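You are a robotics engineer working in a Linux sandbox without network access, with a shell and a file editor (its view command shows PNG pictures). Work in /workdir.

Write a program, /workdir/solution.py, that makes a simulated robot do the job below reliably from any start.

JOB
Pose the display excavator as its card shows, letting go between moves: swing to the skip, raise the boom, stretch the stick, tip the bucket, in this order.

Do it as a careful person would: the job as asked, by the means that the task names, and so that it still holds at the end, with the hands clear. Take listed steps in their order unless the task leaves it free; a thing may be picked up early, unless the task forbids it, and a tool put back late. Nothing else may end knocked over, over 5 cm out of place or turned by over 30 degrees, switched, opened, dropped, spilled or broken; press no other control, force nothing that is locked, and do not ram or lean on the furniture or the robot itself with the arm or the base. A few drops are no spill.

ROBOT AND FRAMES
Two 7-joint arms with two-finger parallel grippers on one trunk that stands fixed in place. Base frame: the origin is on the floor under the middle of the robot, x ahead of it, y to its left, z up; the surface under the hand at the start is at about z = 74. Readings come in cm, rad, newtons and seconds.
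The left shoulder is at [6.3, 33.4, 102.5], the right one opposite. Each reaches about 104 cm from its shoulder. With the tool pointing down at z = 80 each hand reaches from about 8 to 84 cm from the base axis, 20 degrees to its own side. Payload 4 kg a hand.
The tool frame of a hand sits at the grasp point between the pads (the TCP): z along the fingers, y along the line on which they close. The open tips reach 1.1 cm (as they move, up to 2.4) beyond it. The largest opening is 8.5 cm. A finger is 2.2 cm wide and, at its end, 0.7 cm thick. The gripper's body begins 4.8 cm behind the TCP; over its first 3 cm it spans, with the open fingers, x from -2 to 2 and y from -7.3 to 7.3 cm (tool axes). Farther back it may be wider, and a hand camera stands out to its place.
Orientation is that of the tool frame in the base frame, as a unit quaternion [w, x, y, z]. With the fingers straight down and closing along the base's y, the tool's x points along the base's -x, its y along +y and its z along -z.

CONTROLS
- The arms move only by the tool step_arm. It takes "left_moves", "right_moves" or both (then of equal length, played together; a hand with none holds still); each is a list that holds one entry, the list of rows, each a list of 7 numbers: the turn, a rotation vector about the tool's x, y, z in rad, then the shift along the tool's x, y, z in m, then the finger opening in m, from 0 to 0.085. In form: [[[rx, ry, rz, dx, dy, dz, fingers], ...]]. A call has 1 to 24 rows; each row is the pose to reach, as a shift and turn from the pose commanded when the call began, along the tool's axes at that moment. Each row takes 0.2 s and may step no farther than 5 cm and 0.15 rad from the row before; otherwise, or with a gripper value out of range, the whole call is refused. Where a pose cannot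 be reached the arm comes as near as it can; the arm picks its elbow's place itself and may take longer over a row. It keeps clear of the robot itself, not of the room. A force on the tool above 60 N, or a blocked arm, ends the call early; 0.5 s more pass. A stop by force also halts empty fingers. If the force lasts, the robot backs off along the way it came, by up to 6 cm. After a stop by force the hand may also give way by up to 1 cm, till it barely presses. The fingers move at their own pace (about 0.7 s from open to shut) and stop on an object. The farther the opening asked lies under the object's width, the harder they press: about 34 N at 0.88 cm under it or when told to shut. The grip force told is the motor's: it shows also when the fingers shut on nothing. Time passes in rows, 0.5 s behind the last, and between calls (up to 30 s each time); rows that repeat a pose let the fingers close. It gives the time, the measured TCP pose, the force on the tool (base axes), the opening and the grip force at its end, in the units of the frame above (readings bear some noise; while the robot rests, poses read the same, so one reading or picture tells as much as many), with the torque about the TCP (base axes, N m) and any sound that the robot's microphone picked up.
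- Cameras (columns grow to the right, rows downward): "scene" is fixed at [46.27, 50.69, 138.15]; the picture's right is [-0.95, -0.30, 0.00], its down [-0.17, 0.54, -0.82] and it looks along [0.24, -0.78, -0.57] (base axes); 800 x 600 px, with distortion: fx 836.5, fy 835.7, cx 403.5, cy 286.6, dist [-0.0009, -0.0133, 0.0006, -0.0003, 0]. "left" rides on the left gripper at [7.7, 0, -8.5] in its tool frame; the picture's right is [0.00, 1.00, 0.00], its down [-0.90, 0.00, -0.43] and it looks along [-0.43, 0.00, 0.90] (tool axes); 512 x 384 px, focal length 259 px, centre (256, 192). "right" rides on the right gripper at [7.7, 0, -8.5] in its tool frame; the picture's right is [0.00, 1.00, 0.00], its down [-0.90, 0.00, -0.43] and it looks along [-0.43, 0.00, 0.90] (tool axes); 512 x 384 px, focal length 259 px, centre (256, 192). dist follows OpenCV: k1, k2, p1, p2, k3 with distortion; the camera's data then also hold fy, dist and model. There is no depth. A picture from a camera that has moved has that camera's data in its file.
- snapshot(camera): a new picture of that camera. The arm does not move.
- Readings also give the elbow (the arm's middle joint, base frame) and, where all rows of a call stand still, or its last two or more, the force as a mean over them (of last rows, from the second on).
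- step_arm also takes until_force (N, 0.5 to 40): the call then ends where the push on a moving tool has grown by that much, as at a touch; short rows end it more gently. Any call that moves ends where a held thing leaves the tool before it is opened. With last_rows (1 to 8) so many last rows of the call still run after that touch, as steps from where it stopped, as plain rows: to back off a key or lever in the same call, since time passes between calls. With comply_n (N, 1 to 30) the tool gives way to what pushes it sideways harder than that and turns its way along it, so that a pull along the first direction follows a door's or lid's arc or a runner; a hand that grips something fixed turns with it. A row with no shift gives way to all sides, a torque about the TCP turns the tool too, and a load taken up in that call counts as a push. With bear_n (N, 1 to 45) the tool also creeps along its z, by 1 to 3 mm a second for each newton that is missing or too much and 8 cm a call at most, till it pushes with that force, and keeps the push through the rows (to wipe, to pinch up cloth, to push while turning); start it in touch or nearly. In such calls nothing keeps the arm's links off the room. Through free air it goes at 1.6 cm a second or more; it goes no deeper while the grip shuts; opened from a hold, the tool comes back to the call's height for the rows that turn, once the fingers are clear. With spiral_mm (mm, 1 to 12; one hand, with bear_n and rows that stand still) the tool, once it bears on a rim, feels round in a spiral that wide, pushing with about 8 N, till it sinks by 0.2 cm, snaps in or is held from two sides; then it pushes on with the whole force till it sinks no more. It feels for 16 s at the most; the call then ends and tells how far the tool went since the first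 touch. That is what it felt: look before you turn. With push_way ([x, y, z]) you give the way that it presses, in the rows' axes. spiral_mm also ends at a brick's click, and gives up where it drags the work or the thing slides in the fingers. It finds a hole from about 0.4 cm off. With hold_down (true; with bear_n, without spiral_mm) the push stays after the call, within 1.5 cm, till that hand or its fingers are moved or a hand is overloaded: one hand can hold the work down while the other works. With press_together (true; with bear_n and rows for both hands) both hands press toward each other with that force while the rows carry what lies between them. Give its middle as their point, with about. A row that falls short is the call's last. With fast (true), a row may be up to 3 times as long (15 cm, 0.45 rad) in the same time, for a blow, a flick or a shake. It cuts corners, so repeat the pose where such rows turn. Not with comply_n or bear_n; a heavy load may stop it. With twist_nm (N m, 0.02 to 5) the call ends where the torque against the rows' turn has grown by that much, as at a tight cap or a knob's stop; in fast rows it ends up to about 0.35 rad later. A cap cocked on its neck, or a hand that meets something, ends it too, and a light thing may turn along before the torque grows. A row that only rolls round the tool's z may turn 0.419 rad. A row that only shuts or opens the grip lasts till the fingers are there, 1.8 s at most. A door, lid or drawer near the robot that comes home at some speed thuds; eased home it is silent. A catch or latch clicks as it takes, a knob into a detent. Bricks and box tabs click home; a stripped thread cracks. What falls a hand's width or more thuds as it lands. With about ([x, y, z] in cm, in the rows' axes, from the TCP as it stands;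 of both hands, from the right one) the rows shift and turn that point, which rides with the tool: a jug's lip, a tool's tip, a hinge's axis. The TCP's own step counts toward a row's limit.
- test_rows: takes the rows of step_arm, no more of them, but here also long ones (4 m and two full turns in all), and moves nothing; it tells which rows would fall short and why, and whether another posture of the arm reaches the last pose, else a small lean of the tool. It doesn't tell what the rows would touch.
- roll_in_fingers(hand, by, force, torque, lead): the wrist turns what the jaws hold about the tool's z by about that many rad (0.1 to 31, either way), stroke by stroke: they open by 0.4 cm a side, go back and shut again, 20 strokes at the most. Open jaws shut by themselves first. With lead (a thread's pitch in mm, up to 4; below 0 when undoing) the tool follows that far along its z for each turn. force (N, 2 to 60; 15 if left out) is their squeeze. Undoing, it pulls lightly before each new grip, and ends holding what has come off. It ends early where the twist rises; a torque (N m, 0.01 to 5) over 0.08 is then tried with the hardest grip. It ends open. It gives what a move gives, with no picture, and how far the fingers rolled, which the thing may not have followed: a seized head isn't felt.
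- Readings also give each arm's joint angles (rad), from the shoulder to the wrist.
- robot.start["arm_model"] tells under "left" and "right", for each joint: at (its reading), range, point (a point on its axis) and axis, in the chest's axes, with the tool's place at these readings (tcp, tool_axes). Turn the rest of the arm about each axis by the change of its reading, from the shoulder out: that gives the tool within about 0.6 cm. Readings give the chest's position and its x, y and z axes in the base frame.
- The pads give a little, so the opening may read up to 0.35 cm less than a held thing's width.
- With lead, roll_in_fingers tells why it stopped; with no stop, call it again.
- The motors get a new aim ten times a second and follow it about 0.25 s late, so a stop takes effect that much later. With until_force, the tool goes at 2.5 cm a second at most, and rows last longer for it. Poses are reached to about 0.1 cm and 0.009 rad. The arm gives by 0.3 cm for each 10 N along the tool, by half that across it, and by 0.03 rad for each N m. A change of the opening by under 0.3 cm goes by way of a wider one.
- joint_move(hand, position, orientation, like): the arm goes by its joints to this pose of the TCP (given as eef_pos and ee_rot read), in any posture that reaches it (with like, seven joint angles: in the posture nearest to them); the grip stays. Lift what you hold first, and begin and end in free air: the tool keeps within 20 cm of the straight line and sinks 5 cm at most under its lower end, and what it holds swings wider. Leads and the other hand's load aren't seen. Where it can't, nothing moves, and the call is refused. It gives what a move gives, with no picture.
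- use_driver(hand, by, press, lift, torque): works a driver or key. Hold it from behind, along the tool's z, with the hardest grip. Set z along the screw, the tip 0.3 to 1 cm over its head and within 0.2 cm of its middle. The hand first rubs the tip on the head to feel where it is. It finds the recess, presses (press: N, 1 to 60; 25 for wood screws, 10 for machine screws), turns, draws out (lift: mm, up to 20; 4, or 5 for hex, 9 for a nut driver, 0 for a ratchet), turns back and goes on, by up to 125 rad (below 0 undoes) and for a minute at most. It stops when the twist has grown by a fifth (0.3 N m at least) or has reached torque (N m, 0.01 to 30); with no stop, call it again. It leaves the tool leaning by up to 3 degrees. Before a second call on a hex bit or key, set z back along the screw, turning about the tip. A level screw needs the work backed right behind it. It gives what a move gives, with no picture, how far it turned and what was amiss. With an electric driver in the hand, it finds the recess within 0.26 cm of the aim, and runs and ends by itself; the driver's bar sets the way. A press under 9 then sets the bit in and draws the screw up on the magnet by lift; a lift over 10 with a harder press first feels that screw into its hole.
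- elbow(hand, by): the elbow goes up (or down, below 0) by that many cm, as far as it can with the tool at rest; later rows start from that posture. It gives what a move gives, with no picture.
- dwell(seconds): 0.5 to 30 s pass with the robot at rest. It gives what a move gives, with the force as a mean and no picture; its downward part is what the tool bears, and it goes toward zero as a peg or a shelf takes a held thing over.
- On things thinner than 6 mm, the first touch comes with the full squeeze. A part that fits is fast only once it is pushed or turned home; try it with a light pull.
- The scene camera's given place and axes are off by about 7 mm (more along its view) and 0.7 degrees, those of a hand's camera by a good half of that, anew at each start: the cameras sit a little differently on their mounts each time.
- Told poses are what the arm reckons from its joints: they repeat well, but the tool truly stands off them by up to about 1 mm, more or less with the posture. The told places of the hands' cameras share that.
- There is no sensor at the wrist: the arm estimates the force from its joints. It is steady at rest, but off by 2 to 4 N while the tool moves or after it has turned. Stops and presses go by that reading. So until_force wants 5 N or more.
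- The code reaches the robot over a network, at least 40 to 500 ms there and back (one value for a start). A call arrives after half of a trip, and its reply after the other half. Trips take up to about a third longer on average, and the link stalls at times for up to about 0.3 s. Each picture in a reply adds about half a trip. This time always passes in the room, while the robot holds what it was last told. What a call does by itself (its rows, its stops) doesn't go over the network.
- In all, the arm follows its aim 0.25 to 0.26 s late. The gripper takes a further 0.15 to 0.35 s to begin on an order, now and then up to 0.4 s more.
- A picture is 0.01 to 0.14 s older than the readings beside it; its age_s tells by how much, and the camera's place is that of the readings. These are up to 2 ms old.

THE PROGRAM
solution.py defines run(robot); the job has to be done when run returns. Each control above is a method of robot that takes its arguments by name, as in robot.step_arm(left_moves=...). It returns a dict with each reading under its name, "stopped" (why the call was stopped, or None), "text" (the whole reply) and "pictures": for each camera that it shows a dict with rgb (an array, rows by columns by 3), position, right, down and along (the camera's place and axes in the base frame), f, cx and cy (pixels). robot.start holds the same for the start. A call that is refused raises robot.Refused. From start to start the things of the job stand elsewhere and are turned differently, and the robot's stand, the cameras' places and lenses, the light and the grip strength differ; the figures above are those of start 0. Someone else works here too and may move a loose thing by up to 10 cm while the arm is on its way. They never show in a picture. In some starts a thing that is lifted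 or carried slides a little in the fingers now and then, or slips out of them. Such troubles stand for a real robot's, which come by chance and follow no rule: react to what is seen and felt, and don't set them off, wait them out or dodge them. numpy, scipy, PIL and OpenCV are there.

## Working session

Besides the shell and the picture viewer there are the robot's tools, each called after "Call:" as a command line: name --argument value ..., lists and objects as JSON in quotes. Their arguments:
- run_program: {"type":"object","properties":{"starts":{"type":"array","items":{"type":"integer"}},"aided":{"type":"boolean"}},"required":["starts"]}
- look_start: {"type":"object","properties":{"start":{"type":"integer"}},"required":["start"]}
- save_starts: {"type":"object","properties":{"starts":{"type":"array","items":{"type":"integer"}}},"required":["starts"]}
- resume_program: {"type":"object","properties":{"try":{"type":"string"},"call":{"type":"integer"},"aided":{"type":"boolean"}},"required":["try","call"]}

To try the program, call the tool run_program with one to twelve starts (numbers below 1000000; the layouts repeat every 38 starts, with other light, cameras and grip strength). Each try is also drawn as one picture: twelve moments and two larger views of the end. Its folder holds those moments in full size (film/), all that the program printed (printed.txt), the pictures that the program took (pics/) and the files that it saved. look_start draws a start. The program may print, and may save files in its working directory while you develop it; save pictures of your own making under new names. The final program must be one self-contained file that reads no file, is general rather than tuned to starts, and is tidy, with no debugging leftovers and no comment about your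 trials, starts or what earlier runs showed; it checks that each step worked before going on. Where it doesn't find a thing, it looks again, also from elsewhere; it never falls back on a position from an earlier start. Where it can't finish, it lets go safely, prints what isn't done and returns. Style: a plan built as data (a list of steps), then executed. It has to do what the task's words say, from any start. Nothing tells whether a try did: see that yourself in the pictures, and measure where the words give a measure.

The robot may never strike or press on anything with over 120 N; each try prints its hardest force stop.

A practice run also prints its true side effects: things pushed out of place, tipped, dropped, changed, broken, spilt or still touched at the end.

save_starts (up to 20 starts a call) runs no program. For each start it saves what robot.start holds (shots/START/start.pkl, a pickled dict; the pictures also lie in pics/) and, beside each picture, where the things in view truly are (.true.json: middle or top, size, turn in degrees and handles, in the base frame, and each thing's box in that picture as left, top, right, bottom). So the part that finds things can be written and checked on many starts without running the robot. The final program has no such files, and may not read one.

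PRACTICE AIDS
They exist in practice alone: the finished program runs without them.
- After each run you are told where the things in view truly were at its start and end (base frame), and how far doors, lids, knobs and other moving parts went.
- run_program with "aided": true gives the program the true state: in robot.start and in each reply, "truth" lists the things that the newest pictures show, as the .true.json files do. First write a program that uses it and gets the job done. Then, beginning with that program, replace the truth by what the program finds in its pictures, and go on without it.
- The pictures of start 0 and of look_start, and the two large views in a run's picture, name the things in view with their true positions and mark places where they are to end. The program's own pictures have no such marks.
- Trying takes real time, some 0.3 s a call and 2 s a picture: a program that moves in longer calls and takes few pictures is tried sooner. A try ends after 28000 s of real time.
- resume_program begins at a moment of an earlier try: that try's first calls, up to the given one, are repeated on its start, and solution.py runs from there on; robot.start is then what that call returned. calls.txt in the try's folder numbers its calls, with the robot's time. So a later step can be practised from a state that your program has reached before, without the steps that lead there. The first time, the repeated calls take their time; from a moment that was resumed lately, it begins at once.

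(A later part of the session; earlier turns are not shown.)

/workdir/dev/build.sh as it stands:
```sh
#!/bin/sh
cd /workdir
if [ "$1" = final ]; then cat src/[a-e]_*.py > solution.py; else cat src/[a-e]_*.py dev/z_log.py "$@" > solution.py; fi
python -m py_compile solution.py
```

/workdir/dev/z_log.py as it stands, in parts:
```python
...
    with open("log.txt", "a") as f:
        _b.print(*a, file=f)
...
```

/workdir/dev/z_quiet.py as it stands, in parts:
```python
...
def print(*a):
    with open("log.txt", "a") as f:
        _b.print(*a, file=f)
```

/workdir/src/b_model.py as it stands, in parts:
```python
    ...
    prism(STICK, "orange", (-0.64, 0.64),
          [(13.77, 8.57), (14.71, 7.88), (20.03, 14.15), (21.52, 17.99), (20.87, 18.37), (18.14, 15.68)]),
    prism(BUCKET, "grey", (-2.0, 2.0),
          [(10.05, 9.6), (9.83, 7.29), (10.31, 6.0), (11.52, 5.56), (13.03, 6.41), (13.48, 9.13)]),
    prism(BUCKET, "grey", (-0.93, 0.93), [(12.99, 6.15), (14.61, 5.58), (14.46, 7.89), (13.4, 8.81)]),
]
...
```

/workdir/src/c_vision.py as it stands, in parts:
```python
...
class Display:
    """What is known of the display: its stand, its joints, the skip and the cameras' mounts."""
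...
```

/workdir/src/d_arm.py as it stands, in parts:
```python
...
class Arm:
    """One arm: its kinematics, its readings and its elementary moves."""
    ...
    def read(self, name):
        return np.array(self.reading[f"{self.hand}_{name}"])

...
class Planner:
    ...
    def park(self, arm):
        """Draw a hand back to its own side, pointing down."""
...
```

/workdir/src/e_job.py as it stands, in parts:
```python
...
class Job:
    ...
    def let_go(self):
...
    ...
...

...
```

```bash
cd /workdir; cat src/e_job.py
```

```text
# ---------------------------------------------------------------- the plan

@dataclass(frozen=True)
class Grip:
    """Where and how the fingers take a part, in the folded pose."""
    link: int
    point: tuple
    approach: tuple
    closing: tuple
    tilts: tuple        # the tool's (lean along the part, cant round it) to choose from
    short: float        # how far before the point the TCP stops
    width: float
    opening: float
    standoff: float

    def tool(self, lean, cant, roll):
        y, z = unit(self.closing), unit(self.approach)
        return (pose(np.column_stack([np.cross(y, z), y, z]), self.point) @ turn((1, 0, 0), cant)
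                @ turn((0, -1, 0), lean) @ turn(UP, roll) @ shift(0, 0, -self.short))


@dataclass(frozen=True)
class Step:
    """One pose of the card: a joint, its goal, and how far the hand goes on to seat it there."""
    name: str
    joint: int
    grip: Grip
    goal: float
    overrun: float
    tolerance: float


BOOM_GRIP = Grip(BOOM, (14.5, 0, 15.3), approach=(0, 0, -1), closing=(0, 1, 0),
                 tilts=((10, 0), (0, 0), (20, 0), (-10, 0)),
                 short=1.0, width=1.8, opening=4.5, standoff=10.0)
STICK_GRIP = Grip(STICK, (16.5, 0, 10.2), approach=(0, 1, 0), closing=(0.815, 0, -0.58),
                  tilts=((0, 0), (12, 0), (0, 15), (24, 0), (0, 25)),
                  short=1.0, width=3.3, opening=4.5, standoff=5.5)
BUCKET_GRIP = Grip(BUCKET, (12.05, -2.0, 7.5), approach=(0, 1, 0), closing=(-0.1, 0, -0.995),
                   tilts=((0, 0), (10, 0), (-10, 0), (20, 0), (-10, 12)),
                   short=0.6, width=3.75, opening=5.4, standoff=5.5)


def make_plan(skip_bearing):
    return [
        Step("swing to the skip", HOUSE, BOOM_GRIP, skip_bearing, overrun=0.4, tolerance=1.5),
        Step("raise the boom", BOOM, BOOM_GRIP, TRAVEL[BOOM][1], overrun=2.0, tolerance=1.2),
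        Step("stretch the stick", STICK, STICK_GRIP, TRAVEL[STICK][1], overrun=3.3, tolerance=2.0),
        Step("tip the bucket", BUCKET, BUCKET_GRIP, TRAVEL[BUCKET][1], overrun=4.0, tolerance=3.5),
    ]


# ---------------------------------------------------------------- doing it

ATTEMPTS = 4
SQUEEZE = 0.4

# Camera directions to choose from: bearings from the boom's heading, heights in degrees, rolls.
SIDE_LOOK = ((-90, -105, -75), (30, 40, 20), (0, 180))
SLANT_LOOK = ((-130, -150, -50), (50, 40), (90, 270))
HIGH_LOOK = ((-70, -110, -160), (55, 45), (0, 90, 180, 270))


class Job:
    def __init__(self, robot):
        self.robot = robot
        self.planner = Planner(robot)
        self.display = Display()
        self.engaged = None
        self.joints_seen = False

    def look(self, target, distance, bearings, heights, rolls, arms=None):
        """A hand's picture of a point from one of the given directions; None if none is in reach."""
        choices = []
        for (i, bearing), (j, height), roll in product(enumerate(bearings), enumerate(heights), rolls):
            camera = (shift(*target) @ turn(UP, bearing + 90) @ turn((1, 0, 0), -90 - height)
                      @ turn(UP, roll) @ shift(0, 0.16 * distance, -distance))
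            choices.append((0.4 * (i + j), [camera @ np.linalg.inv(CAMERA)]))
        arm, _ = self.planner.reach(choices, arms)
        return arm and arm.picture()

    def looks_at_display(self, arms=None):
        """Pictures of the display, one after another from different sides."""
        for bearings, heights, rolls in (SIDE_LOOK, SLANT_LOOK, HIGH_LOOK):
            heading = self.display.state["stand"][3] + self.display.state["joints"][HOUSE]
            view = self.look(self.display.middle(), 31, heading + np.array(bearings), heights, rolls, arms)
            if view:
                yield view

    def survey(self):
        """Search for the display from above, first where the opening pictures hint at it."""
        places = [np.array([55, y, TABLE_HEIGHT + 9]) for y in (0, 45, -45)]
        if self.display.locate([View(*item) for item in self.robot.start["pictures"].items()]) > 0.2:
            places.insert(0, self.display.middle())
        for sidestep in (0, 30, -30, 0, 30, -30):
            if not places:
                break
            place = places.pop(0)
            bearing = np.degrees(np.arctan2(-place[1], -place[0])) + sidestep
            self.display, self.planner.frames = Display(), None
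            view = self.look(place, 40, [bearing], (70, 60), (0, 90, 180, 270))
            if view and self.display.locate([view]) > 0.35:
                found = self.display.middle()
                if self.register(view):
                    return
                if sidestep == 0 or np.linalg.norm(found - place) > 8:
                    places.insert(0, found)
        raise Unfinished("the excavator and its skip were not found")

    def register(self, overview):
        """Measure the display's stand and the camera's mount, with further pictures by the same hand."""
        display, views = self.display, [overview]
        if not display.find_skip(overview):
            return False
        display.fit(views, ["stand", "skip"], (12, 8, 6, 4, 3))
        if not display.agrees(views, [HOUSE, PLINTH], within=2.5):
            return False
        self.planner.frames = display.frames()
        for view in self.looks_at_display([arm for arm in self.planner.arms if arm.hand == overview.name]):
            views.append(view)
            if len(views) > 2 and display.measure(views, "stand", "skip") and display.agrees(views, [SKIP]):
                self.planner.frames = display.frames()
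                self.joints_seen = True
                return True
        return False

    def inspect(self):
        """Read the joints off a fresh picture, from another side if it leaves doubt."""
        expected = self.display.state
        for view in self.looks_at_display():
            if self.display.measure([view]):
                self.planner.frames = self.display.frames()
                self.joints_seen = True
                return
            self.display.state = expected
        raise Unfinished("the excavator's pose cannot be made out")

    def arc(self, step, tool, stride):
        """Angles, and tool poses, that carry the gripped part from where it is to just past its goal."""
        joints = self.display.state["joints"]
        end = step.goal + np.copysign(step.overrun, step.goal - joints[step.joint])
        angles = np.linspace(joints[step.joint], end, 2 + int(abs(end - joints[step.joint]) / stride))
        settings = np.tile(joints, (len(angles), 1))
        settings[:, step.joint] = angles
        return angles, [self.display.frames(joints=setting)[step.grip.link] @ tool for setting in settings]

    @staticmethod
    def take_hold(arm, grip):
        """Close lightly on a part; whether the fingers found it, at its own width."""
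        for squeeze in (SQUEEZE, 1.5 * SQUEEZE, 2 * SQUEEZE):
            arm.set_fingers(grip.width - squeeze)
            if arm.read("grasp_force") > 7:
                return abs(arm.read("gripper_width") - grip.width) < 0.5
        return False

    def let_go(self):
        """Ease off, open the fingers and draw the hand straight back from the part."""
        if not self.engaged:
            return
        arm, grip = self.engaged
        arm.follow([arm.measured()])
        arm.set_fingers(grip.opening)
        clear = arm.aim @ shift(0, 0, -grip.standoff)
        for force in (10, 15):
            arm.slide(clear, force)
            if gap(arm.measured(), clear)[0] < 1.5:
                arm.set_fingers(FULL_OPENING)
                self.engaged = None
                return
            arm.set_fingers(grip.opening + 1)
        raise Unfinished("the hand cannot draw back from the model")

    def move(self, step, tried):
        """Grip the step's part, turn it about its hinge and let go.  Grips already tried come last."""
        grip = step.grip
        ways = [(*tilt, roll) for tilt in grip.tilts for roll in (0, 180)]
        back = shift(0, 0, -grip.standoff)
        choices = []
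        for way in ways:
            _, poses = self.arc(step, grip.tool(*way), stride=12)
            choices.append((0.15 * grip.tilts.index(way[:2]) + 0.5 * tried.count(way[:2]),
                            [poses[0] @ back, *poses, poses[-1] @ back]))
        arm, number = self.planner.reach(choices)
        if not arm:
            raise Unfinished(f"no hand can reach the part to {step.name}")
        tried.append(ways[number][:2])
        angles, poses = self.arc(step, grip.tool(*ways[number]), stride=2)
        self.engaged, self.joints_seen = (arm, grip), False
        arm.set_fingers(grip.opening)
        if arm.slide(poses[0], force=8) and self.take_hold(arm, grip):
            arm.follow(poses[1:], until_force=18)
            reached = angles[np.argmin([gap(p, arm.measured())[0] for p in poses])]
            self.display.state["joints"][step.joint] = np.clip(reached, *TRAVEL[step.joint])
            self.planner.frames = self.display.frames()
        self.let_go()

    def holds(self, step, allowance=2):
        return abs(self.display.state["joints"][step.joint] - step.goal) <= allowance * step.tolerance

    def achieve(self, step):
        """Make a step's move until the pictures show it done, with more allowance for late attempts."""
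        tried = []
        while not self.holds(step, allowance=1 if len(tried) < 2 else 2):
            if len(tried) == ATTEMPTS:
                raise Unfinished(f"{ATTEMPTS} attempts to {step.name} fell short")
            self.move(step, tried)
            self.inspect()

    def execute(self, plan):
        """Take the steps in their order, and set right any earlier one that has been disturbed."""
        for number, step in enumerate(plan):
            self.achieve(step)
            for earlier in plan[:number + 1]:
                if not self.holds(earlier):
                    self.achieve(earlier)


def run(robot):
    job, plan = Job(robot), None
    try:
        job.survey()
        plan = make_plan(job.display.state["skip"][0])
        job.execute(plan)
    except (Unfinished, robot.Refused) as trouble:
        print("Stopped:", trouble)
        try:
            job.let_go()
        except (Unfinished, robot.Refused) as hindrance:
            print("The hand is not clear:", hindrance)
    left = [step.name for step in plan if not job.holds(step)] if plan else ["all four moves"]
    if left:
        print("Not done:", ", ".join(left))
    elif not job.joints_seen:
        print("Not done: the check of the last move")
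    else:
        print("The excavator stands as its card shows.")
```

View /workdir/dev/card.png

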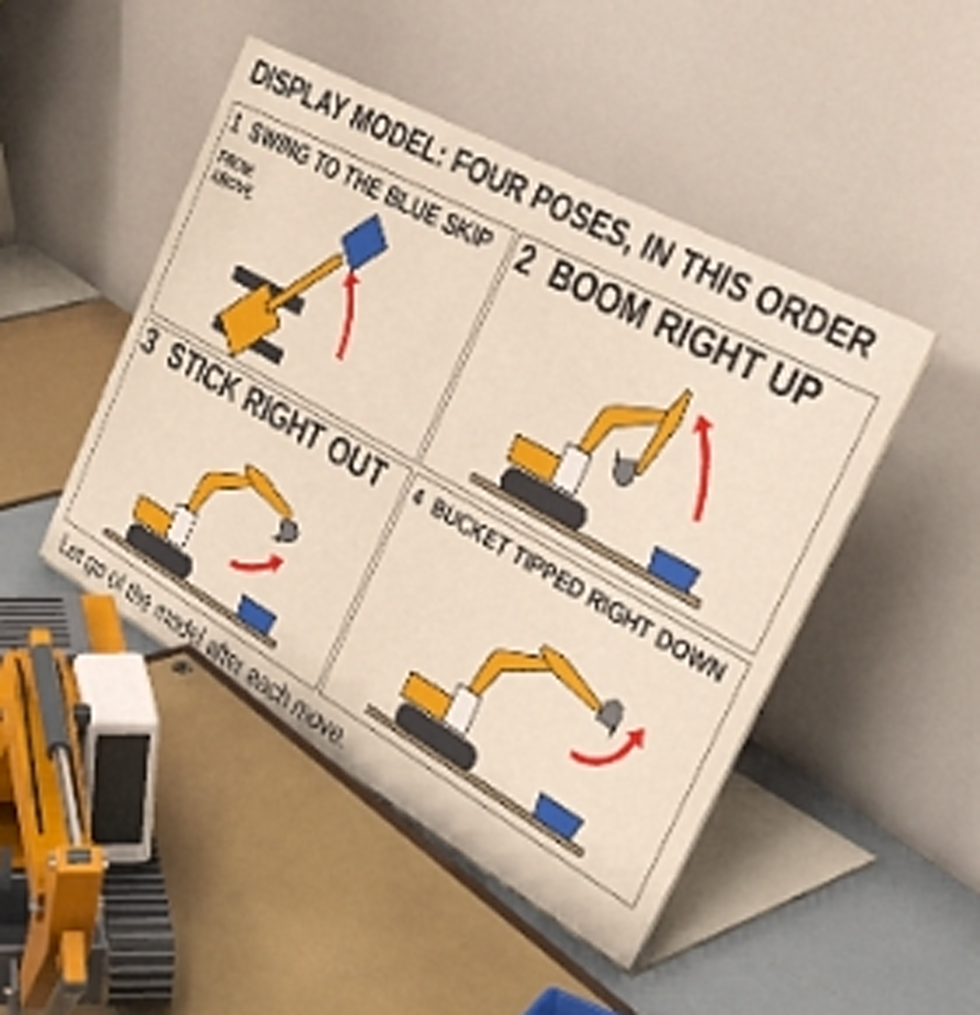

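```bash
cd /workdir; cat dev/z_log.py; cat dev/sum.sh; cat dev/t9.py; ls runs | tail -30
```

```text
import builtins as _b, time as _t
np.set_printoptions(suppress=True, linewidth=200, precision=2)
def _log(*a):
    with open("log.txt", "a") as f:
        _b.print(*a, file=f)
def _wrap(cls, name, after):
    f = getattr(cls, name)
    def g(self, *a, **k):
        r = f(self, *a, **k)
        after(self, r, *a, **k)
        return r
    setattr(cls, name, g)
def _st(arm): return (arm.hand, arm.reading["time"], "F", arm.read("contact_force"), "w", arm.read("gripper_width"), "g", arm.read("grasp_force"), "gap", np.array(gap(arm.aim, arm.measured())), "slack %.2f" % arm.slack(arm.posture()), arm.reading["stopped"], [t["now"] for n in ("cab", "boom", "stick", "bucket") for t in arm.reading.get("truth", []) if t["name"] == "model " + n])
_wrap(Arm, "follow", lambda s, r, p, **k: _log("    follow", len(p), k, r, *_st(s)))
_wrap(Arm, "travel", lambda s, r, p: _log("  travel", len(p), r, s.hand, s.reading["time"], s.posture(), s.reading["stopped"]))
_wrap(Arm, "can_follow", lambda s, r, p: r or _log("  CANNOT FOLLOW", s.robot.test_rows(**{f"{s.hand}_moves": s.rows(p)})["text"]))
_wrap(Planner, "route", lambda s, r, *a: r or _log("  NO ROUTE", a[0].hand, a[1]))
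_wrap(Planner, "reach", lambda s, r, *a: _log(" reach", r[0] and r[0].hand, r[1]))
_wrap(Display, "locate", lambda s, r, v: _log("LOCATE", round(r, 2), s.state["stand"]))
_wrap(Display, "scan", lambda s, r, v, l: _log("SCAN", l, s.state["joints"]))
_wrap(Display, "measure", lambda s, r, v, *a: _log("MEASURE", r, s.state["joints"], s.agreement(v, 1.0), s.state["stand"], s.state["skip"], s.state[v[0].name]))
_wrap(Job, "move", lambda s, r, step, tried: _log("MOVED", step.name, tried))
class _Spy:
    def __init__(self, robot): self._r = robot
    def __getattr__(self, n): return getattr(self._r, n)
    def joint_move(self, **k):
        try:
            r = self._r.joint_move(**k)
        except self._r.Refused as e:
            _log("      leg REFUSED", e, np.array(k["like"])); raise
        d = np.array(r[k["hand"] + "_joint angles"]) - k["like"]
        _log("      leg" if abs(d).max() < .2 else "      leg OFF", r["time"], np.array(k["like"]), d, np.array(k["position"]), np.array(r[k["hand"] + "_eef_pos"]) - k["position"], r["stopped"], "" if abs(d).max() < .2 else r["text"][:300].replace("\n", " | "))
        return r
_run = run
def run(robot):
    _run(_Spy(robot))
#!/bin/sh
for d in "$@"; do echo "== $d"; grep -v "follow\|travel\| reach\| leg" $d/log.txt | cut -c1-100; grep "until_force': 18" $d/log.txt | cut -c1-120; grep -h "False\|leg OFF\|REFUSED\|NO ROUTE\|CANNOT" $d/log.txt | cut -c1-220; done
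exec(open("dev/shape.py").read().rsplit("if __name__",1)[0])
np.set_printoptions(suppress=True,linewidth=200)
if sys.argv[1]=='new': install(P0)
E=[];S=[]
for r in dataset()[8:]:
    D=Display(); V=r['views']; D.locate(V[:1]); D.find_skip(V[0]); D.fit(V[:1],['stand','skip'],(12,8,6,4,3)); D.measure(V[:3],'stand','skip')
    e=D.state['stand']-r['stand']; e[3]=(e[3]+180)%360-180; S.append(e); row=[]
    for v,j in zip(V[3:],r['joints'][3:]):
        D.state['joints']=j.copy(); D.measure([v]); row.append(D.state['joints']-j)
    E.append(row)
print(sys.argv[1],np.mean(S,0).round(2),np.std(S,0).round(2)); print(np.c_[np.mean(E,0),np.std(E,0)].round(2))
002_start1
004_start0
005_start0
006_start0
006_start1
007_start19
007_start24
007_start25
007_start26
007_start3
007_start9
008_start13
008_start22
008_start3
009_start19
009_start2
009_start26
009_start7
010_start26
010_start7
```

```bash
cd /workdir; python - <<'E'
import re
p='src/b_model.py'; s=open(p).read()
s=s.replace("[(13.77, 8.57), (14.71, 7.88), (20.03, 14.15), (21.52, 17.99), (20.87, 18.37), (18.14, 15.68)]","[(13.77, 8.56), (14.7, 7.88), (20.04, 14.16), (21.51, 17.99), (20.88, 18.36), (18.16, 15.7)]")
s=s.replace("[(10.05, 9.6), (9.83, 7.29), (10.31, 6.0), (11.52, 5.56), (13.03, 6.41), (13.48, 9.13)]","[(10.03, 9.6), (9.83, 7.26), (10.29, 6.03), (11.48, 5.57), (13.02, 6.41), (13.48, 9.13)]")
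s=s.replace('(-0.93, 0.93), [(12.99, 6.15), (14.61, 5.58), (14.46, 7.89), (13.4, 8.81)]','(-0.9, 0.9), [(13.09, 6.06), (14.62, 5.55), (14.46, 7.77), (13.42, 8.83)]')
open(p,'w').write(s)
E
dev/build.sh; time python dev/t9.py old 2>&1 | tail -8
cat > dev/z_fault1.py <<'E'

# fault injection: force the untested tilts, half-finished arcs
import dataclasses as _dc
STICK_GRIP = _dc.replace(STICK_GRIP, tilts=((0, 15), (0, 25), (12, 0)))
BUCKET_GRIP = _dc.replace(BUCKET_GRIP, tilts=((-10, 12), (-10, 0), (0, 0)))
_follow = Arm.follow
_count = [0]
def _half(self, poses, **k):
    if k.get("until_force") == 18:
        _count[0] += 1
        if _count[0] % 2 == 1:
            _log("  INJECT half arc")
            poses = poses[:int(len(poses) * 0.55)]
    return _follow(self, poses, **k)
Arm.follow = _half
E
dev/build.sh dev/z_fault1.py
```

```text
old [-0.07 -0.01  0.04 -0.02] [0.05 0.04 0.03 0.1 ]
[[-0.11  0.04  0.01  1.    0.02  0.06  0.06  0.39]
 [-0.1  -0.03  0.13 -1.19  0.02  0.06  0.07  0.54]
 [-0.08 -0.02  0.13 -0.71  0.01  0.07  0.22  0.7 ]
 [-0.09  0.01  0.21 -1.36  0.01  0.09  0.12  0.35]]
real	0m35.904s
user	0m46.336s
sys	0m0.252s
```

Call:
run_program --starts '[9,24]'

```text
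start 9: the program ran to its end; ended at 383 s after 147 calls; force stops 0; side effects: none; picture: runs/011_start9/film.png
truly, at the start (base frame, cm): model cab middle [60.1, 48.9, 81.8], turned to -0.0 degrees (shut -15.0, open 75.0); model stick ram barrel middle [64.7, 34.3, 91.9], turned to -3.5 degrees (shut -120.0, open 120.0); model boom ram rod middle [62.5, 40.6, 84.7], turned to 0.0 degrees (shut -120.0, open 120.0); model boom middle [63.6, 37.5, 87.6], turned to -0.0 degrees (shut 0.0, open 26.0); model boom ram barrel middle [62.4, 40.9, 83.9], turned to -0.0 degrees (shut -120.0, open 120.0); yellow hose end middle [27.5, 59.3, 74.6], turned -45.0 degrees; yellow hose middle [37.7, 69.8, 74.3]; blue hose end middle [24.5, 62.3, 74.6], turned -45.0 degrees; blue hose middle [34.9, 72.6, 74.3]; model stick ram rod middle [66.4, 29.2, 92.0], turned to 41.4 degrees (shut -120.0, open 120.0); white hose end middle [21.4, 65.4, 74.6], turned -45.0 degrees; model bucket middle [64.4, 35.0, 81.5], turned to 70.0 degrees (shut 0.0, open 70.0); white hose middle [31.6, 75.9, 74.3]; model stick middle [66.3, 29.5, 87.0], turned to -45.0 degrees (shut -45.0, open 40.0); yellow hose end middle [48.2, 80.0, 74.6], turned -45.0 degrees; green hose end middle [18.4, 68.4, 74.6], turned -45.0 degrees
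truly, at the end (base frame, cm): model stick ram barrel middle [67.1, 43.5, 95.3], turned to -9.6 degrees (shut -120.0, open 120.0); model bucket ram barrel middle [76.9, 39.5, 97.2], turned to 0.0 degrees (shut -120.0, open 120.0); model stick middle [75.7, 40.0, 95.2], turned to 40.0 degrees (shut -45.0, open 40.0); model bucket ram rod middle [77.7, 39.2, 97.0], turned to 0.0 degrees (shut -120.0, open 120.0); model boom middle [65.9, 44.0, 90.2], turned to 26.0 degrees (shut 0.0, open 26.0); model bucket middle [83.4, 36.9, 94.1], turned to 0.0 degrees (shut 0.0, open 70.0); model boom ram rod middle [64.3, 44.6, 86.2], turned to -1.1 degrees (shut -120.0, open 120.0); model boom ram barrel middle [64.3, 44.6, 84.3], turned to 24.9 degrees (shut -120.0, open 120.0); model cab middle [58.2, 47.6, 81.8], turned to 48.8 degrees (shut -15.0, open 75.0); pose card middle [78.4, 64.6, 85.7], turned -43.0 degrees
truly, parts that move: model cab turns from -15 (shut) to 75 (open) degrees: -0 at the start, -0.7 to 49.8 on the way, 48.8 at the end; model stick ram barrel turns from -120 (shut) to 120 (open) degrees: -3.5 at the start, -9.6 to 0.1 on the way, -9.6 at the end; model boom ram rod turns from -120 (shut) to 120 (open) degrees: 0 at the start, -1.1 to 0 on the way, -1.1 at the end; model boom turns from 0 (shut) to 26 (open) degrees: -0 at the start, -0 to 26 on the way, 26 at the end; model boom ram barrel turns from -120 (shut) to 120 (open) degrees: -0 at the start, -0 to 24.9 on the way, 24.9 at the end; model stick ram rod turns from -120 (shut) to 120 (open) degrees: 41.4 at the start, -49.6 to 41.4 on the way, -49.6 at the end; model bucket turns from 0 (shut) to 70 (open) degrees: 70 at the start, -0 to 70 on the way, 0 at the end; model stick turns from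 -45 (shut) to 40 (open) degrees: -45 at the start, -45 to 40 on the way, 40 at the end
The excavator stands as its card shows.

start 24: the program ran to its end; ended at 380 s after 168 calls; force stops 0; side effects: none; picture: runs/011_start24/film.png
truly, at the start (base frame, cm): model stick ram rod middle [57.6, -21.3, 92.0], turned to 41.4 degrees (shut -120.0, open 120.0); model stick middle [57.8, -21.0, 87.0], turned to -45.0 degrees (shut -45.0, open 40.0); model bucket ram barrel middle [57.2, -22.1, 85.2], turned to -2.7 degrees (shut -120.0, open 120.0); model cab middle [67.0, -2.9, 81.8], turned to -0.0 degrees (shut -15.0, open 75.0); model stick ram barrel middle [60.0, -16.4, 91.9], turned to -3.5 degrees (shut -120.0, open 120.0); model boom ram rod middle [62.9, -10.5, 84.7], turned to 0.0 degrees (shut -120.0, open 120.0); model boom ram barrel middle [63.1, -10.2, 83.9], turned to -0.0 degrees (shut -120.0, open 120.0); model boom middle [61.5, -13.4, 87.6], turned to -0.0 degrees (shut 0.0, open 26.0); yellow hose end middle [51.4, 27.5, 74.6], turned -90.0 degrees; model bucket middle [60.3, -15.8, 81.5], turned to 70.0 degrees (shut 0.0, open 70.0); folded teal t-shirt middle [43.5, -61.5, 77.1], turned -89.0 degrees; yellow hose middle [66.0, 27.7, 74.3]; blue hose end middle [51.4, 31.8, 74.6], turned -90.0 degrees; folded teal t-shirt middle [44.4, -61.0, 75.0], turned -91.0 degrees; blue hose middle [66.0, 31.6, 74.3]; white hose end middle [51.4, 36.1, 74.6], turned -90.0 degrees
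truly, at the end (base frame, cm): model stick ram rod middle [68.5, -12.2, 95.5], turned to -49.6 degrees (shut -120.0, open 120.0); model stick ram barrel middle [68.2, -11.6, 95.3], turned to -9.6 degrees (shut -120.0, open 120.0); model bucket ram barrel middle [72.4, -21.4, 97.2], turned to 0.0 degrees (shut -120.0, open 120.0); model stick middle [71.9, -20.2, 95.2], turned to 40.0 degrees (shut -45.0, open 40.0); model bucket ram rod middle [72.7, -22.2, 96.9], turned to 0.0 degrees (shut -120.0, open 120.0); model boom middle [67.8, -10.5, 90.2], turned to 26.0 degrees (shut 0.0, open 26.0); model bucket middle [75.1, -27.8, 94.0], turned to 0.0 degrees (shut 0.0, open 70.0); model boom ram rod middle [67.1, -8.9, 86.2], turned to -1.1 degrees (shut -120.0, open 120.0); model boom ram barrel middle [67.1, -8.9, 84.3], turned to 24.8 degrees (shut -120.0, open 120.0); model cab middle [64.8, -2.5, 81.8], turned to 49.0 degrees (shut -15.0, open 75.0)
truly, parts that move: model stick ram rod turns from -120 (shut) to 120 (open) degrees: 41.4 at the start, -49.6 to 41.4 on the way, -49.6 at the end; model stick turns from -45 (shut) to 40 (open) degrees: -45 at the start, -45 to 40 on the way, 40 at the end; model bucket ram barrel turns from -120 (shut) to 120 (open) degrees: -2.7 at the start, -2.8 to 0.9 on the way, 0 at the end; model cab turns from -15 (shut) to 75 (open) degrees: -0 at the start, -0.8 to 49.8 on the way, 49 at the end; model stick ram barrel turns from -120 (shut) to 120 (open) degrees: -3.5 at the start, -9.6 to -0 on the way, -9.6 at the end; model boom ram rod turns from -120 (shut) to 120 (open) degrees: 0 at the start, -1.1 to 0 on the way, -1.1 at the end; model boom ram barrel turns from -120 (shut) to 120 (open) degrees: -0 at the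 start, -0 to 24.9 on the way, 24.8 at the end; model boom turns from 0 (shut) to 26 (open) degrees: -0 at the start, -0 to 26 on the way, 26 at the end
The excavator stands as its card shows.
```

```bash
cd /workdir; dev/sum.sh runs/011_*
```

```text
== runs/011_start24
LOCATE 0.74 [ 65.5   -5.63  74.   244.  ]
LOCATE 0.87 [ 65.75  -4.88  74.   244.  ]
MEASURE True [ 0.06 -0.06  0.11  0.36] [0.83 0.75 0.88 0.74 0.85 0.95 0.96] [ 65.43  -5.12  73.99 24
  INJECT half arc
MOVED swing to the skip [(10, 0)]
MEASURE True [26.52 -0.03  0.12  0.94] [0.84 0.79 0.92 0.67 0.72 0.97 0.82] [ 65.43  -5.12  73.99 24
MOVED swing to the skip [(10, 0), (20, 0)]
MEASURE True [49.74  0.07 -0.02  1.93] [0.87 0.77 0.94 0.79 0.45 0.95 0.89] [ 65.43  -5.12  73.99 24
  INJECT half arc
MOVED raise the boom [(10, 0)]
MEASURE True [49.22 13.64  0.13  0.28] [0.89 0.84 0.88 0.87 0.48 0.99 0.84] [ 65.43  -5.12  73.99 24
MOVED raise the boom [(10, 0), (20, 0)]
MEASURE True [48.31 26.02  0.31 -0.9 ] [0.84 0.86 0.85 0.85 0.5  1.   0.83] [ 65.43  -5.12  73.99 24
  INJECT half arc
MOVED stretch the stick [(0, 15)]
MEASURE True [48.38 25.86 45.41 -0.78] [0.84 0.83 0.84 0.82 0.47 1.   0.83] [ 65.43  -5.12  73.99 24
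MOVED stretch the stick [(0, 15), (0, 25)]
MEASURE True [48.84 25.98 85.07 -0.75] [0.83 0.82 0.82 0.86 0.51 1.   0.84] [ 65.43  -5.12  73.99 24
  INJECT half arc
MOVED tip the bucket [(0, 0)]
MEASURE True [48.9  26.01 84.57 38.86] [0.85 0.83 0.83 0.8  0.5  1.   0.84] [ 65.43  -5.12  73.99 24
MOVED tip the bucket [(0, 0), (-10, 12)]
MEASURE True [48.8  26.08 85.09 68.58] [0.85 0.83 0.85 0.85 0.51 1.   0.84] [ 65.43  -5.12  73.99 24
    follow 14 {'until_force': 18} True right 56.8 F [-0.5 -0.7  4. ] w 1.82 g 14.4 gap [0.12 0.01] slack 0.70 None []
    follow 12 {'until_force': 18} True right 100.3 F [ 0.3 -1.4  2.3] w 1.82 g 14.1 gap [0.08 0.01] slack 0.68 None []
    follow 7 {'until_force': 18} True right 140.1 F [ 2.  -3.5 -2. ] w 1.82 g 14.5 gap [0.1  0.01] slack 0.63 None []
    follow 8 {'until_force': 18} True right 180.7 F [ 3.2 -6.4 -8.2] w 1.82 g 14.7 gap [0.47 0.01] slack 0.58 None []
    follow 24 {'until_force': 18} True right 232.1 F [-2.4  2.5 -4.3] w 3.27 g 12.0 gap [0.17 0.  ] slack 0.53 None []
    follow 22 {'until_force': 18} True right 274.6 F [-3.   0.2 -8.8] w 3.23 g 8.5 gap [0.22 0.  ] slack 0.54 None []
    follow 20 {'until_force': 18} True right 317.9 F [ 0.5 -4.8  0.1] w 3.8 g 13.7 gap [0.2  0.01] slack 0.49 None []
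    follow 18 {'until_force': 18} True right 359.4 F [ 2.  -2.2  0.1] w 4.12 g 28.5 gap [0.27 0.03] slack 0.58 None []
      leg REFUSED it found no way there; nothing moved [ 1.81 -0.87  1.83  2.03 -1.6   0.86 -2.62]
  travel 1 False right 207.0 [ 1.31 -0.3   1.34  1.95 -1.14  0.78 -2.48] None
== runs/011_start9
LOCATE 0.51 [ 57.87  48.    74.   301.  ]
LOCATE 0.78 [ 60.   47.5  74.  288. ]
MEASURE True [ 0.03 -0.01  0.    0.7 ] [0.81 0.74 0.82 0.69 0.71 0.95 0.88] [ 60.45  46.08  74.03 28
  INJECT half arc
MOVED swing to the skip [(10, 0)]
MEASURE True [26.41 -0.02  0.07  1.19] [0.88 0.8  0.92 0.61 0.81 0.97 0.8 ] [ 60.45  46.08  74.03 28
MOVED swing to the skip [(10, 0), (20, 0)]
MEASURE True [49.81  0.02  0.16  1.47] [0.87 0.72 0.92 0.69 0.38 0.97 0.79] [ 60.45  46.08  74.03 28
  INJECT half arc
MOVED raise the boom [(10, 0)]
MEASURE True [48.71 13.3   0.14  0.01] [0.87 0.8  0.83 0.93 0.43 0.98 0.78] [ 60.45  46.08  74.03 28
MOVED raise the boom [(10, 0), (0, 0)]
MEASURE True [48.28 26.04  0.25 -0.7 ] [0.83 0.79 0.77 0.78 0.45 0.98 0.83] [ 60.45  46.08  74.03 28
  INJECT half arc
MOVED stretch the stick [(12, 0)]
MEASURE True [48.4  25.89 44.35 -0.89] [0.81 0.76 0.76 0.85 0.44 1.   0.79] [ 60.45  46.08  74.03 28
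MOVED stretch the stick [(12, 0), (0, 15)]
MEASURE True [48.53 26.01 85.23 -0.83] [0.81 0.71 0.86 0.79 0.47 0.99 0.81] [ 60.45  46.08  74.03 28
  INJECT half arc
MOVED tip the bucket [(0, 0)]
MEASURE True [48.28 26.08 84.93 36.97] [0.65 0.69 0.87 0.82 0.57 0.84 0.98] [ 60.45  46.08  74.03 28
MOVED tip the bucket [(0, 0), (0, 0)]
MEASURE True [48.68 26.1  85.16 68.32] [0.82 0.7  0.85 0.88 0.5  1.   0.79] [ 60.45  46.08  74.03 28
    follow 14 {'until_force': 18} True left 59.8 F [ 1.4 -3.   3.2] w 1.8 g 15.2 gap [0.03 0.  ] slack 0.66 None []
    follow 13 {'until_force': 18} True left 107.4 F [ 4.2  0.6 -0.4] w 1.8 g 12.4 gap [0.1  0.01] slack 0.45 None []
    follow 7 {'until_force': 18} True left 153.0 F [ 4.4 -0.9 -3.9] w 1.8 g 12.9 gap [0.28 0.01] slack 0.49 None []
    follow 8 {'until_force': 18} True left 199.5 F [ 9.5 -0.3 -3.1] w 1.8 g 12.8 gap [0.35 0.01] slack 0.96 None []
    follow 24 {'until_force': 18} True left 247.9 F [-2.9  3.  -1.4] w 3.24 g 9.6 gap [0.27 0.01] slack 0.49 None []
    follow 22 {'until_force': 18} True left 291.8 F [-2.4  1.2 -6.2] w 3.31 g 11.5 gap [0.32 0.  ] slack 0.57 None []
    follow 20 {'until_force': 18} True left 333.9 F [1.4 0.  2. ] w 3.82 g 15.4 gap [0.1 0. ] slack 0.49 None []
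    follow 19 {'until_force': 18} True left 364.8 F [-2.9  1.6 -4.4] w 3.85 g 16.1 gap [0.26 0.01] slack 0.49 None []
      leg OFF 11.3 [-0.76  0.01  0.03  1.68 -0.    1.46  2.36] [ 0.27 -0.01  0.27  0.    0.    0.    0.  ] [ 28.41 -55.34 110.  ] [ 0.01 -0.01  0.03] None time: 11.3 | left_eef_pos: [41.23, 55.59, 110.74] | left_ee_rot: 
```

View /workdir/runs/011_start9/film.png

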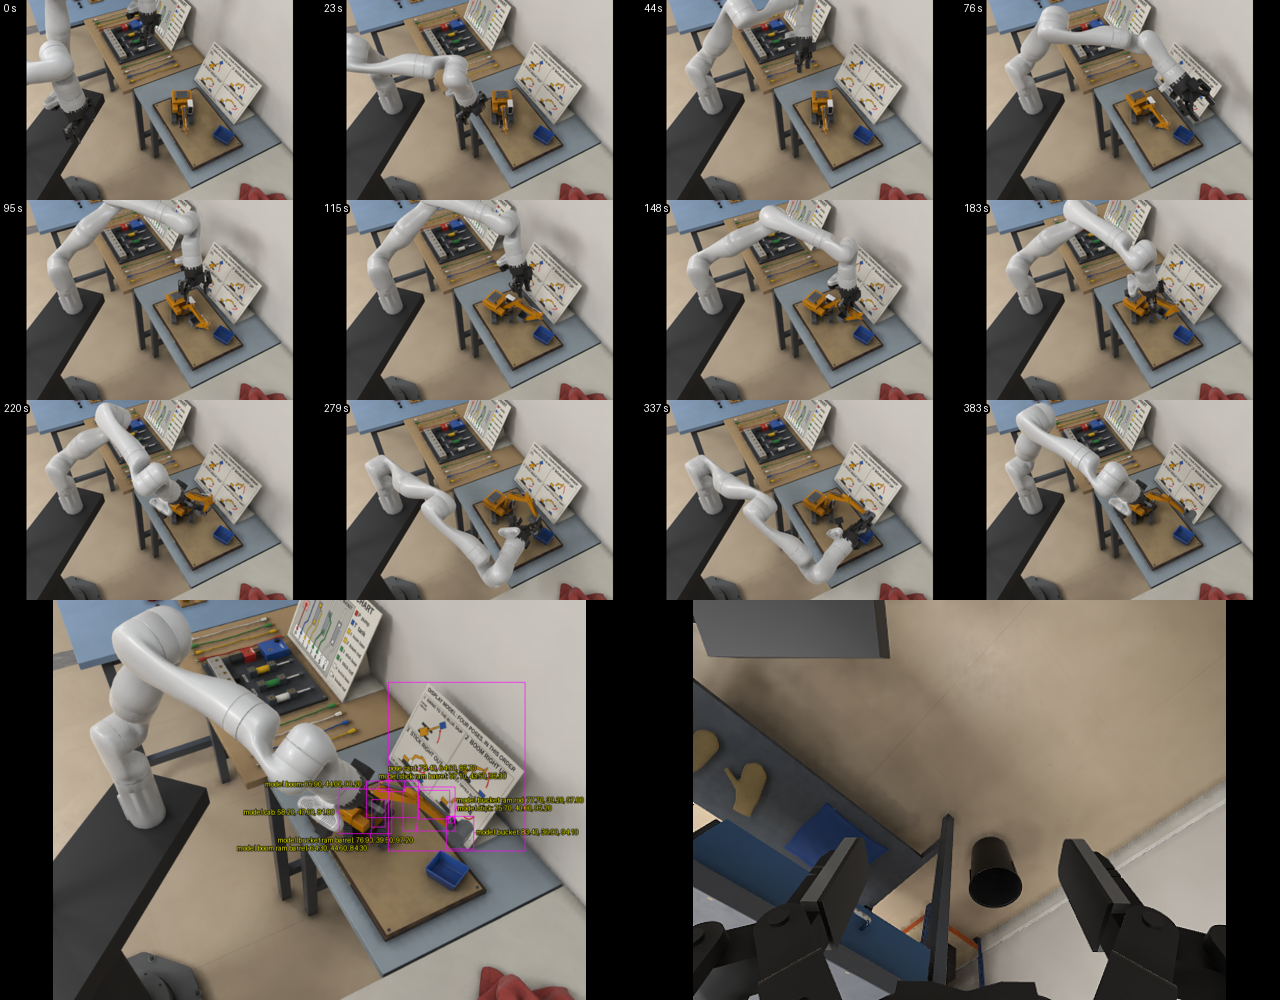

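```bash
cd /workdir; for d in runs/008_* runs/009_* runs/010_*; do echo "== $d $(grep "until_force': 18" $d/log.txt | head -2 | awk '{print $6}' | tr '\n' ' ')"; grep "^MEASURE" $d/log.txt | sed 's/^MEASURE [A-Za-z]* \[ *//' | awk '{printf "%s ", $1} END {print ""}'; grep " reach" $d/log.txt | tr '\n' ';'; echo; done; grep -B4 -A3 "until_force': 18" runs/011_start24/log.txt | head -40 | cut -c1-170
```

```text
== runs/008_start13 right right 
0.04 50.96 50.98 50.96 51.02 
 reach left 1; reach left 1; reach left 0; reach right 1; reach right 1; reach right 1; reach right 1; reach right 0; reach right 1; reach right 0; reach right 1;
== runs/008_start22 left left 
-0.1 49.61 49.32 49.59 49.65 
 reach left 3; reach left 1; reach left 2; reach left 0; reach left 1; reach left 1; reach left 1; reach left 7; reach left 1; reach left 2; reach left 1;
== runs/008_start3 right right 
0.01 50.34 50.12 50.3 50.41 
 reach left 1; reach left 1; reach left 0; reach right 1; reach right 1; reach right 1; reach right 1; reach right 8; reach right 1; reach right 0; reach right 1;
== runs/009_start19 left left 
0.01 50.33 49.5 49.22 49.43 
 reach left 1; reach left 1; reach left 0; reach left 5; reach left 1; reach left 5; reach left 1; reach left 7; reach left 1; reach left 7; reach left 1;
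== runs/009_start2 left left 
0.12 50.29 49.81 49.57 49.64 
 reach left 1; reach left 1; reach left 0; reach left 5; reach left 1; reach left 5; reach left 7; reach left 3; reach left 1; reach right 0; reach right 1;
== runs/009_start26 left left 
-0.09 50.22 49.52 49.45 49.52 
 reach left 3; reach left 1; reach left 0; reach left 0; reach left 1; reach left 1; reach left 1; reach left 7; reach left 1; reach left 2; reach left 1;
== runs/009_start7 right right 
0.01 50.69 49.61 50.07 50.18 
 reach left 1; reach left 1; reach left 0; reach right 1; reach right 1; reach right 1; reach right 1; reach right 8; reach right 1; reach right 0; reach right 1;
== runs/010_start26 left left 
-0.08 50.08 49.76 49.62 49.47 
 reach left 3; reach left 1; reach left 0; reach left 0; reach left 1; reach left 0; reach left 1; reach left 2; reach left 1; reach left 2; reach left 1;
== runs/010_start7 right right 
0.01 49.7 48.81 49.2 49.43 
 reach left 1; reach left 1; reach left 0; reach right 1; reach right 1; reach right 1; reach right 1; reach right 8; reach right 1; reach right 0; reach right 1;
    follow 4 {} True right 46.5 F [2.6 1.7 0.8] w 4.52 g 0.1 gap [0.02 0.  ] slack 0.42 None []
    follow 20 {'until_force': 8} True right 51.2 F [-1.  -0.4  1.1] w 4.52 g 0.1 gap [0.08 0.01] slack 0.70 None []
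    follow 4 {} True right 53.2 F [-0.8 -0.9  3.2] w 1.82 g 14.0 gap [0.12 0.01] slack 0.71 None []
  INJECT half arc
    follow 14 {'until_force': 18} True right 56.8 F [-0.5 -0.7  4. ] w 1.82 g 14.4 gap [0.12 0.01] slack 0.70 None []
    follow 1 {} True right 57.7 F [-1.1  0.3  3.2] w 1.82 g 14.1 gap [0.01 0.  ] slack 0.70 None []
    follow 4 {} True right 59.7 F [-0.8  1.5  1. ] w 4.49 g 0.1 gap [0.02 0.01] slack 0.71 None []
    follow 20 {'until_force': 10} True right 64.4 F [ 0.6 -0.3 -0.2] w 4.49 g 0.0 gap [0.1  0.01] slack 0.42 None []
--
 reach right 5
    follow 4 {} True right 90.0 F [ 0.4 -0.6  0.7] w 4.49 g 0.0 gap [0.01 0.01] slack 0.27 None []
    follow 21 {'until_force': 8} True right 94.9 F [ 1.3 -0.4  1.1] w 4.49 g 0.1 gap [0.06 0.  ] slack 0.59 None []
    follow 4 {} True right 97.2 F [ 0.7 -0.2  0.9] w 1.82 g 13.9 gap [0.04 0.  ] slack 0.59 None []
    follow 12 {'until_force': 18} True right 100.3 F [ 0.3 -1.4  2.3] w 1.82 g 14.1 gap [0.08 0.01] slack 0.68 None []
    follow 1 {} True right 101.1 F [ 1.4 -0.7 -0.3] w 1.82 g 14.3 gap [0.01 0.  ] slack 0.68 None []
    follow 4 {} True right 103.0 F [-0.5  1.2 -0.4] w 4.49 g 0.0 gap [0.04 0.  ] slack 0.68 None []
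    follow 20 {'until_force': 10} True right 107.7 F [ 1.  -0.8 -1. ] w 4.49 g 0.0 gap [0.09 0.01] slack 0.39 None []
--
    follow 4 {} True right 131.3 F [-0.2 -0.3  0. ] w 4.49 g 0.1 gap [0.02 0.  ] slack 0.34 None []
    follow 20 {'until_force': 8} True right 135.9 F [ 2.3  0.5 -2.2] w 4.49 g 0.1 gap [0.01 0.  ] slack 0.63 None []
    follow 4 {} True right 138.0 F [ 1.1  0.8 -1.7] w 1.82 g 14.7 gap [0.05 0.  ] slack 0.63 None []
  INJECT half arc
    follow 7 {'until_force': 18} True right 140.1 F [ 2.  -3.5 -2. ] w 1.82 g 14.5 gap [0.1  0.01] slack 0.63 None []
    follow 1 {} True right 141.0 F [ 1.8 -2.4 -2.1] w 1.82 g 14.4 gap [0.02 0.  ] slack 0.63 None []
    follow 4 {} True right 143.0 F [-0.4  0.2  1.3] w 4.49 g 0.1 gap [0.08 0.  ] slack 0.63 None []
    follow 20 {'until_force': 10} True right 147.7 F [ 0.5 -0.4 -0.4] w 4.49 g 0.0 gap [0.1 0. ] slack 0.32 None []
--
 reach right 5
    follow 4 {} True right 171.4 F [ 0.1 -1.3 -0.7] w 4.49 g 0.0 gap [0.12 0.  ] slack 0.35 None []
    follow 20 {'until_force': 8} True right 176.1 F [ 0.9 -0.6  2.6] w 4.49 g 0.0 gap [0.1 0. ] slack 0.66 None []
    follow 4 {} True right 178.4 F [ 1.4 -0.1  1.8] w 1.82 g 14.1 gap [0.1  0.01] slack 0.67 None []
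    follow 8 {'until_force': 18} True right 180.7 F [ 3.2 -6.4 -8.2] w 1.82 g 14.7 gap [0.47 0.01] slack 0.58 None []
    follow 1 {} True right 181.5 F [ 0.3 -2.2 -5.1] w 1.82 g 13.8 gap [0. 0.] slack 0.58 None []
    follow 4 {} True right 184.0 F [-0.3 -1.  -2.3] w 4.49 g 0.1 gap [0.01 0.  ] slack 0.58 None []
    follow 20 {'until_force': 10} True right 188.7 F [0.1 0.2 1.7] w 4.49 g 0.1 gap [0.1 0. ] slack 0.24 None []
--
    follow 4 {} True right 221.7 F [ 2.2 -1.4 -0.1] w 4.49 g 0.0 gap [0.03 0.  ] slack 0.36 None []
    follow 11 {'until_force': 8} True right 224.6 F [-0.2  0.   0.6] w 4.49 g 0.0 gap [0.09 0.01] slack 0.48 None []
    follow 4 {} True right 226.6 F [-0.7 -0.8  0. ] w 3.27 g 11.6 gap [0.1  0.01] slack 0.48 None []
  INJECT half arc
```

```bash
cd /workdir; ls runs/011_start24/pics | head -50; cat runs/011_start24/calls.txt | sed -n 1,60p | cut -c1-150
```

```text
000_left.json
000_left.png
000_right.json
000_right.png
000_scene.json
000_scene.png
008_left.json
008_left.png
013_left.json
013_left.png
019_left.json
019_left.png
046_right.json
046_right.png
070_right.json
070_right.png
092_right.json
092_right.png
114_right.json
114_right.png
140_right.json
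140_right.png
160_right.json
160_right.png
182_right.json
182_right.png
204_right.json
204_right.png
1 6.4 s joint_move
2 8.2 s joint_move
3 12.2 s joint_move
4 12.4 s test_rows
5 13.5 s dwell
6 13.7 s snapshot
7 21.1 s joint_move
8 21.3 s test_rows
9 22.4 s dwell
10 22.6 s snapshot
11 26.1 s joint_move
12 28.7 s joint_move
13 28.8 s test_rows
14 30.0 s dwell
15 30.2 s snapshot
16 37.7 s joint_move
17 40.1 s joint_move
18 42.2 s joint_move
19 44.3 s joint_move
20 44.4 s test_rows
21 46.5 s step_arm
22 51.2 s step_arm
23 53.2 s step_arm
24 56.8 s step_arm
25 57.7 s step_arm
26 59.7 s step_arm
27 64.4 s step_arm
28 66.4 s step_arm
29 72.0 s joint_move
30 73.8 s joint_move
31 75.6 s joint_move
32 77.4 s joint_move
33 77.5 s test_rows
34 78.7 s dwell
35 78.8 s snapshot
36 83.2 s joint_move
37 85.2 s joint_move
38 87.8 s joint_move
39 88.0 s test_rows
40 90.0 s step_arm
41 94.9 s step_arm
42 97.2 s step_arm
43 100.3 s step_arm
44 101.1 s step_arm
45 103.0 s step_arm
46 107.7 s step_arm
47 109.9 s step_arm
48 114.7 s joint_move
49 116.8 s joint_move
50 118.8 s joint_move
51 119.0 s test_rows
52 120.1 s dwell
53 120.3 s snapshot
54 124.7 s joint_move
55 127.0 s joint_move
56 129.1 s joint_move
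57 129.2 s test_rows
58 131.3 s step_arm
59 135.9 s step_arm
60 138.0 s step_arm
```

```bash
cd /workdir; python - <<'E'
p='src/e_job.py'; s=open(p).read()
s=s.replace('''                if not self.holds(earlier):
                    self.achieve(earlier)

''','''                if not self.holds(earlier):
                    self.achieve(earlier)

    def withdraw(self):
        """Let go of the model and take both hands away from it."""
        self.let_go()
        for arm in self.planner.arms:
            self.planner.park(arm)

''')
s=s.replace('''        print("Stopped:", trouble)
        try:
            job.let_go()
        except (Unfinished, robot.Refused) as hindrance:
            print("The hand is not clear:", hindrance)
''','''        print("Stopped:", trouble)
    try:
        job.withdraw()
    except (Unfinished, robot.Refused) as trouble:
        print("The hands are not clear:", trouble)
''')
open(p,'w').write(s)
E
cat > dev/z_fault2.py <<'E'

# fault injection: the opening pictures show nothing; bucket grip forced to lean back
import dataclasses as _dc
BUCKET_GRIP = _dc.replace(BUCKET_GRIP, tilts=((-10, 0), (-10, 12)))
_locate = Display.locate
def _blind(self, views):
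    return 0.0 if len(views) > 1 else _locate(self, views)
Display.locate = _blind
E
dev/build.sh dev/z_fault2.py; tail -32 src/e_job.py
```

```text
        for number, step in enumerate(plan):
            self.achieve(step)
            for earlier in plan[:number + 1]:
                if not self.holds(earlier):
                    self.achieve(earlier)

    def withdraw(self):
        """Let go of the model and take both hands away from it."""
        self.let_go()
        for arm in self.planner.arms:
            self.planner.park(arm)


def run(robot):
    job, plan = Job(robot), None
    try:
        job.survey()
        plan = make_plan(job.display.state["skip"][0])
        job.execute(plan)
    except (Unfinished, robot.Refused) as trouble:
        print("Stopped:", trouble)
    try:
        job.withdraw()
    except (Unfinished, robot.Refused) as trouble:
        print("The hands are not clear:", trouble)
    left = [step.name for step in plan if not job.holds(step)] if plan else ["all four moves"]
    if left:
        print("Not done:", ", ".join(left))
    elif not job.joints_seen:
        print("Not done: the check of the last move")
    else:
        print("The excavator stands as its card shows.")
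```

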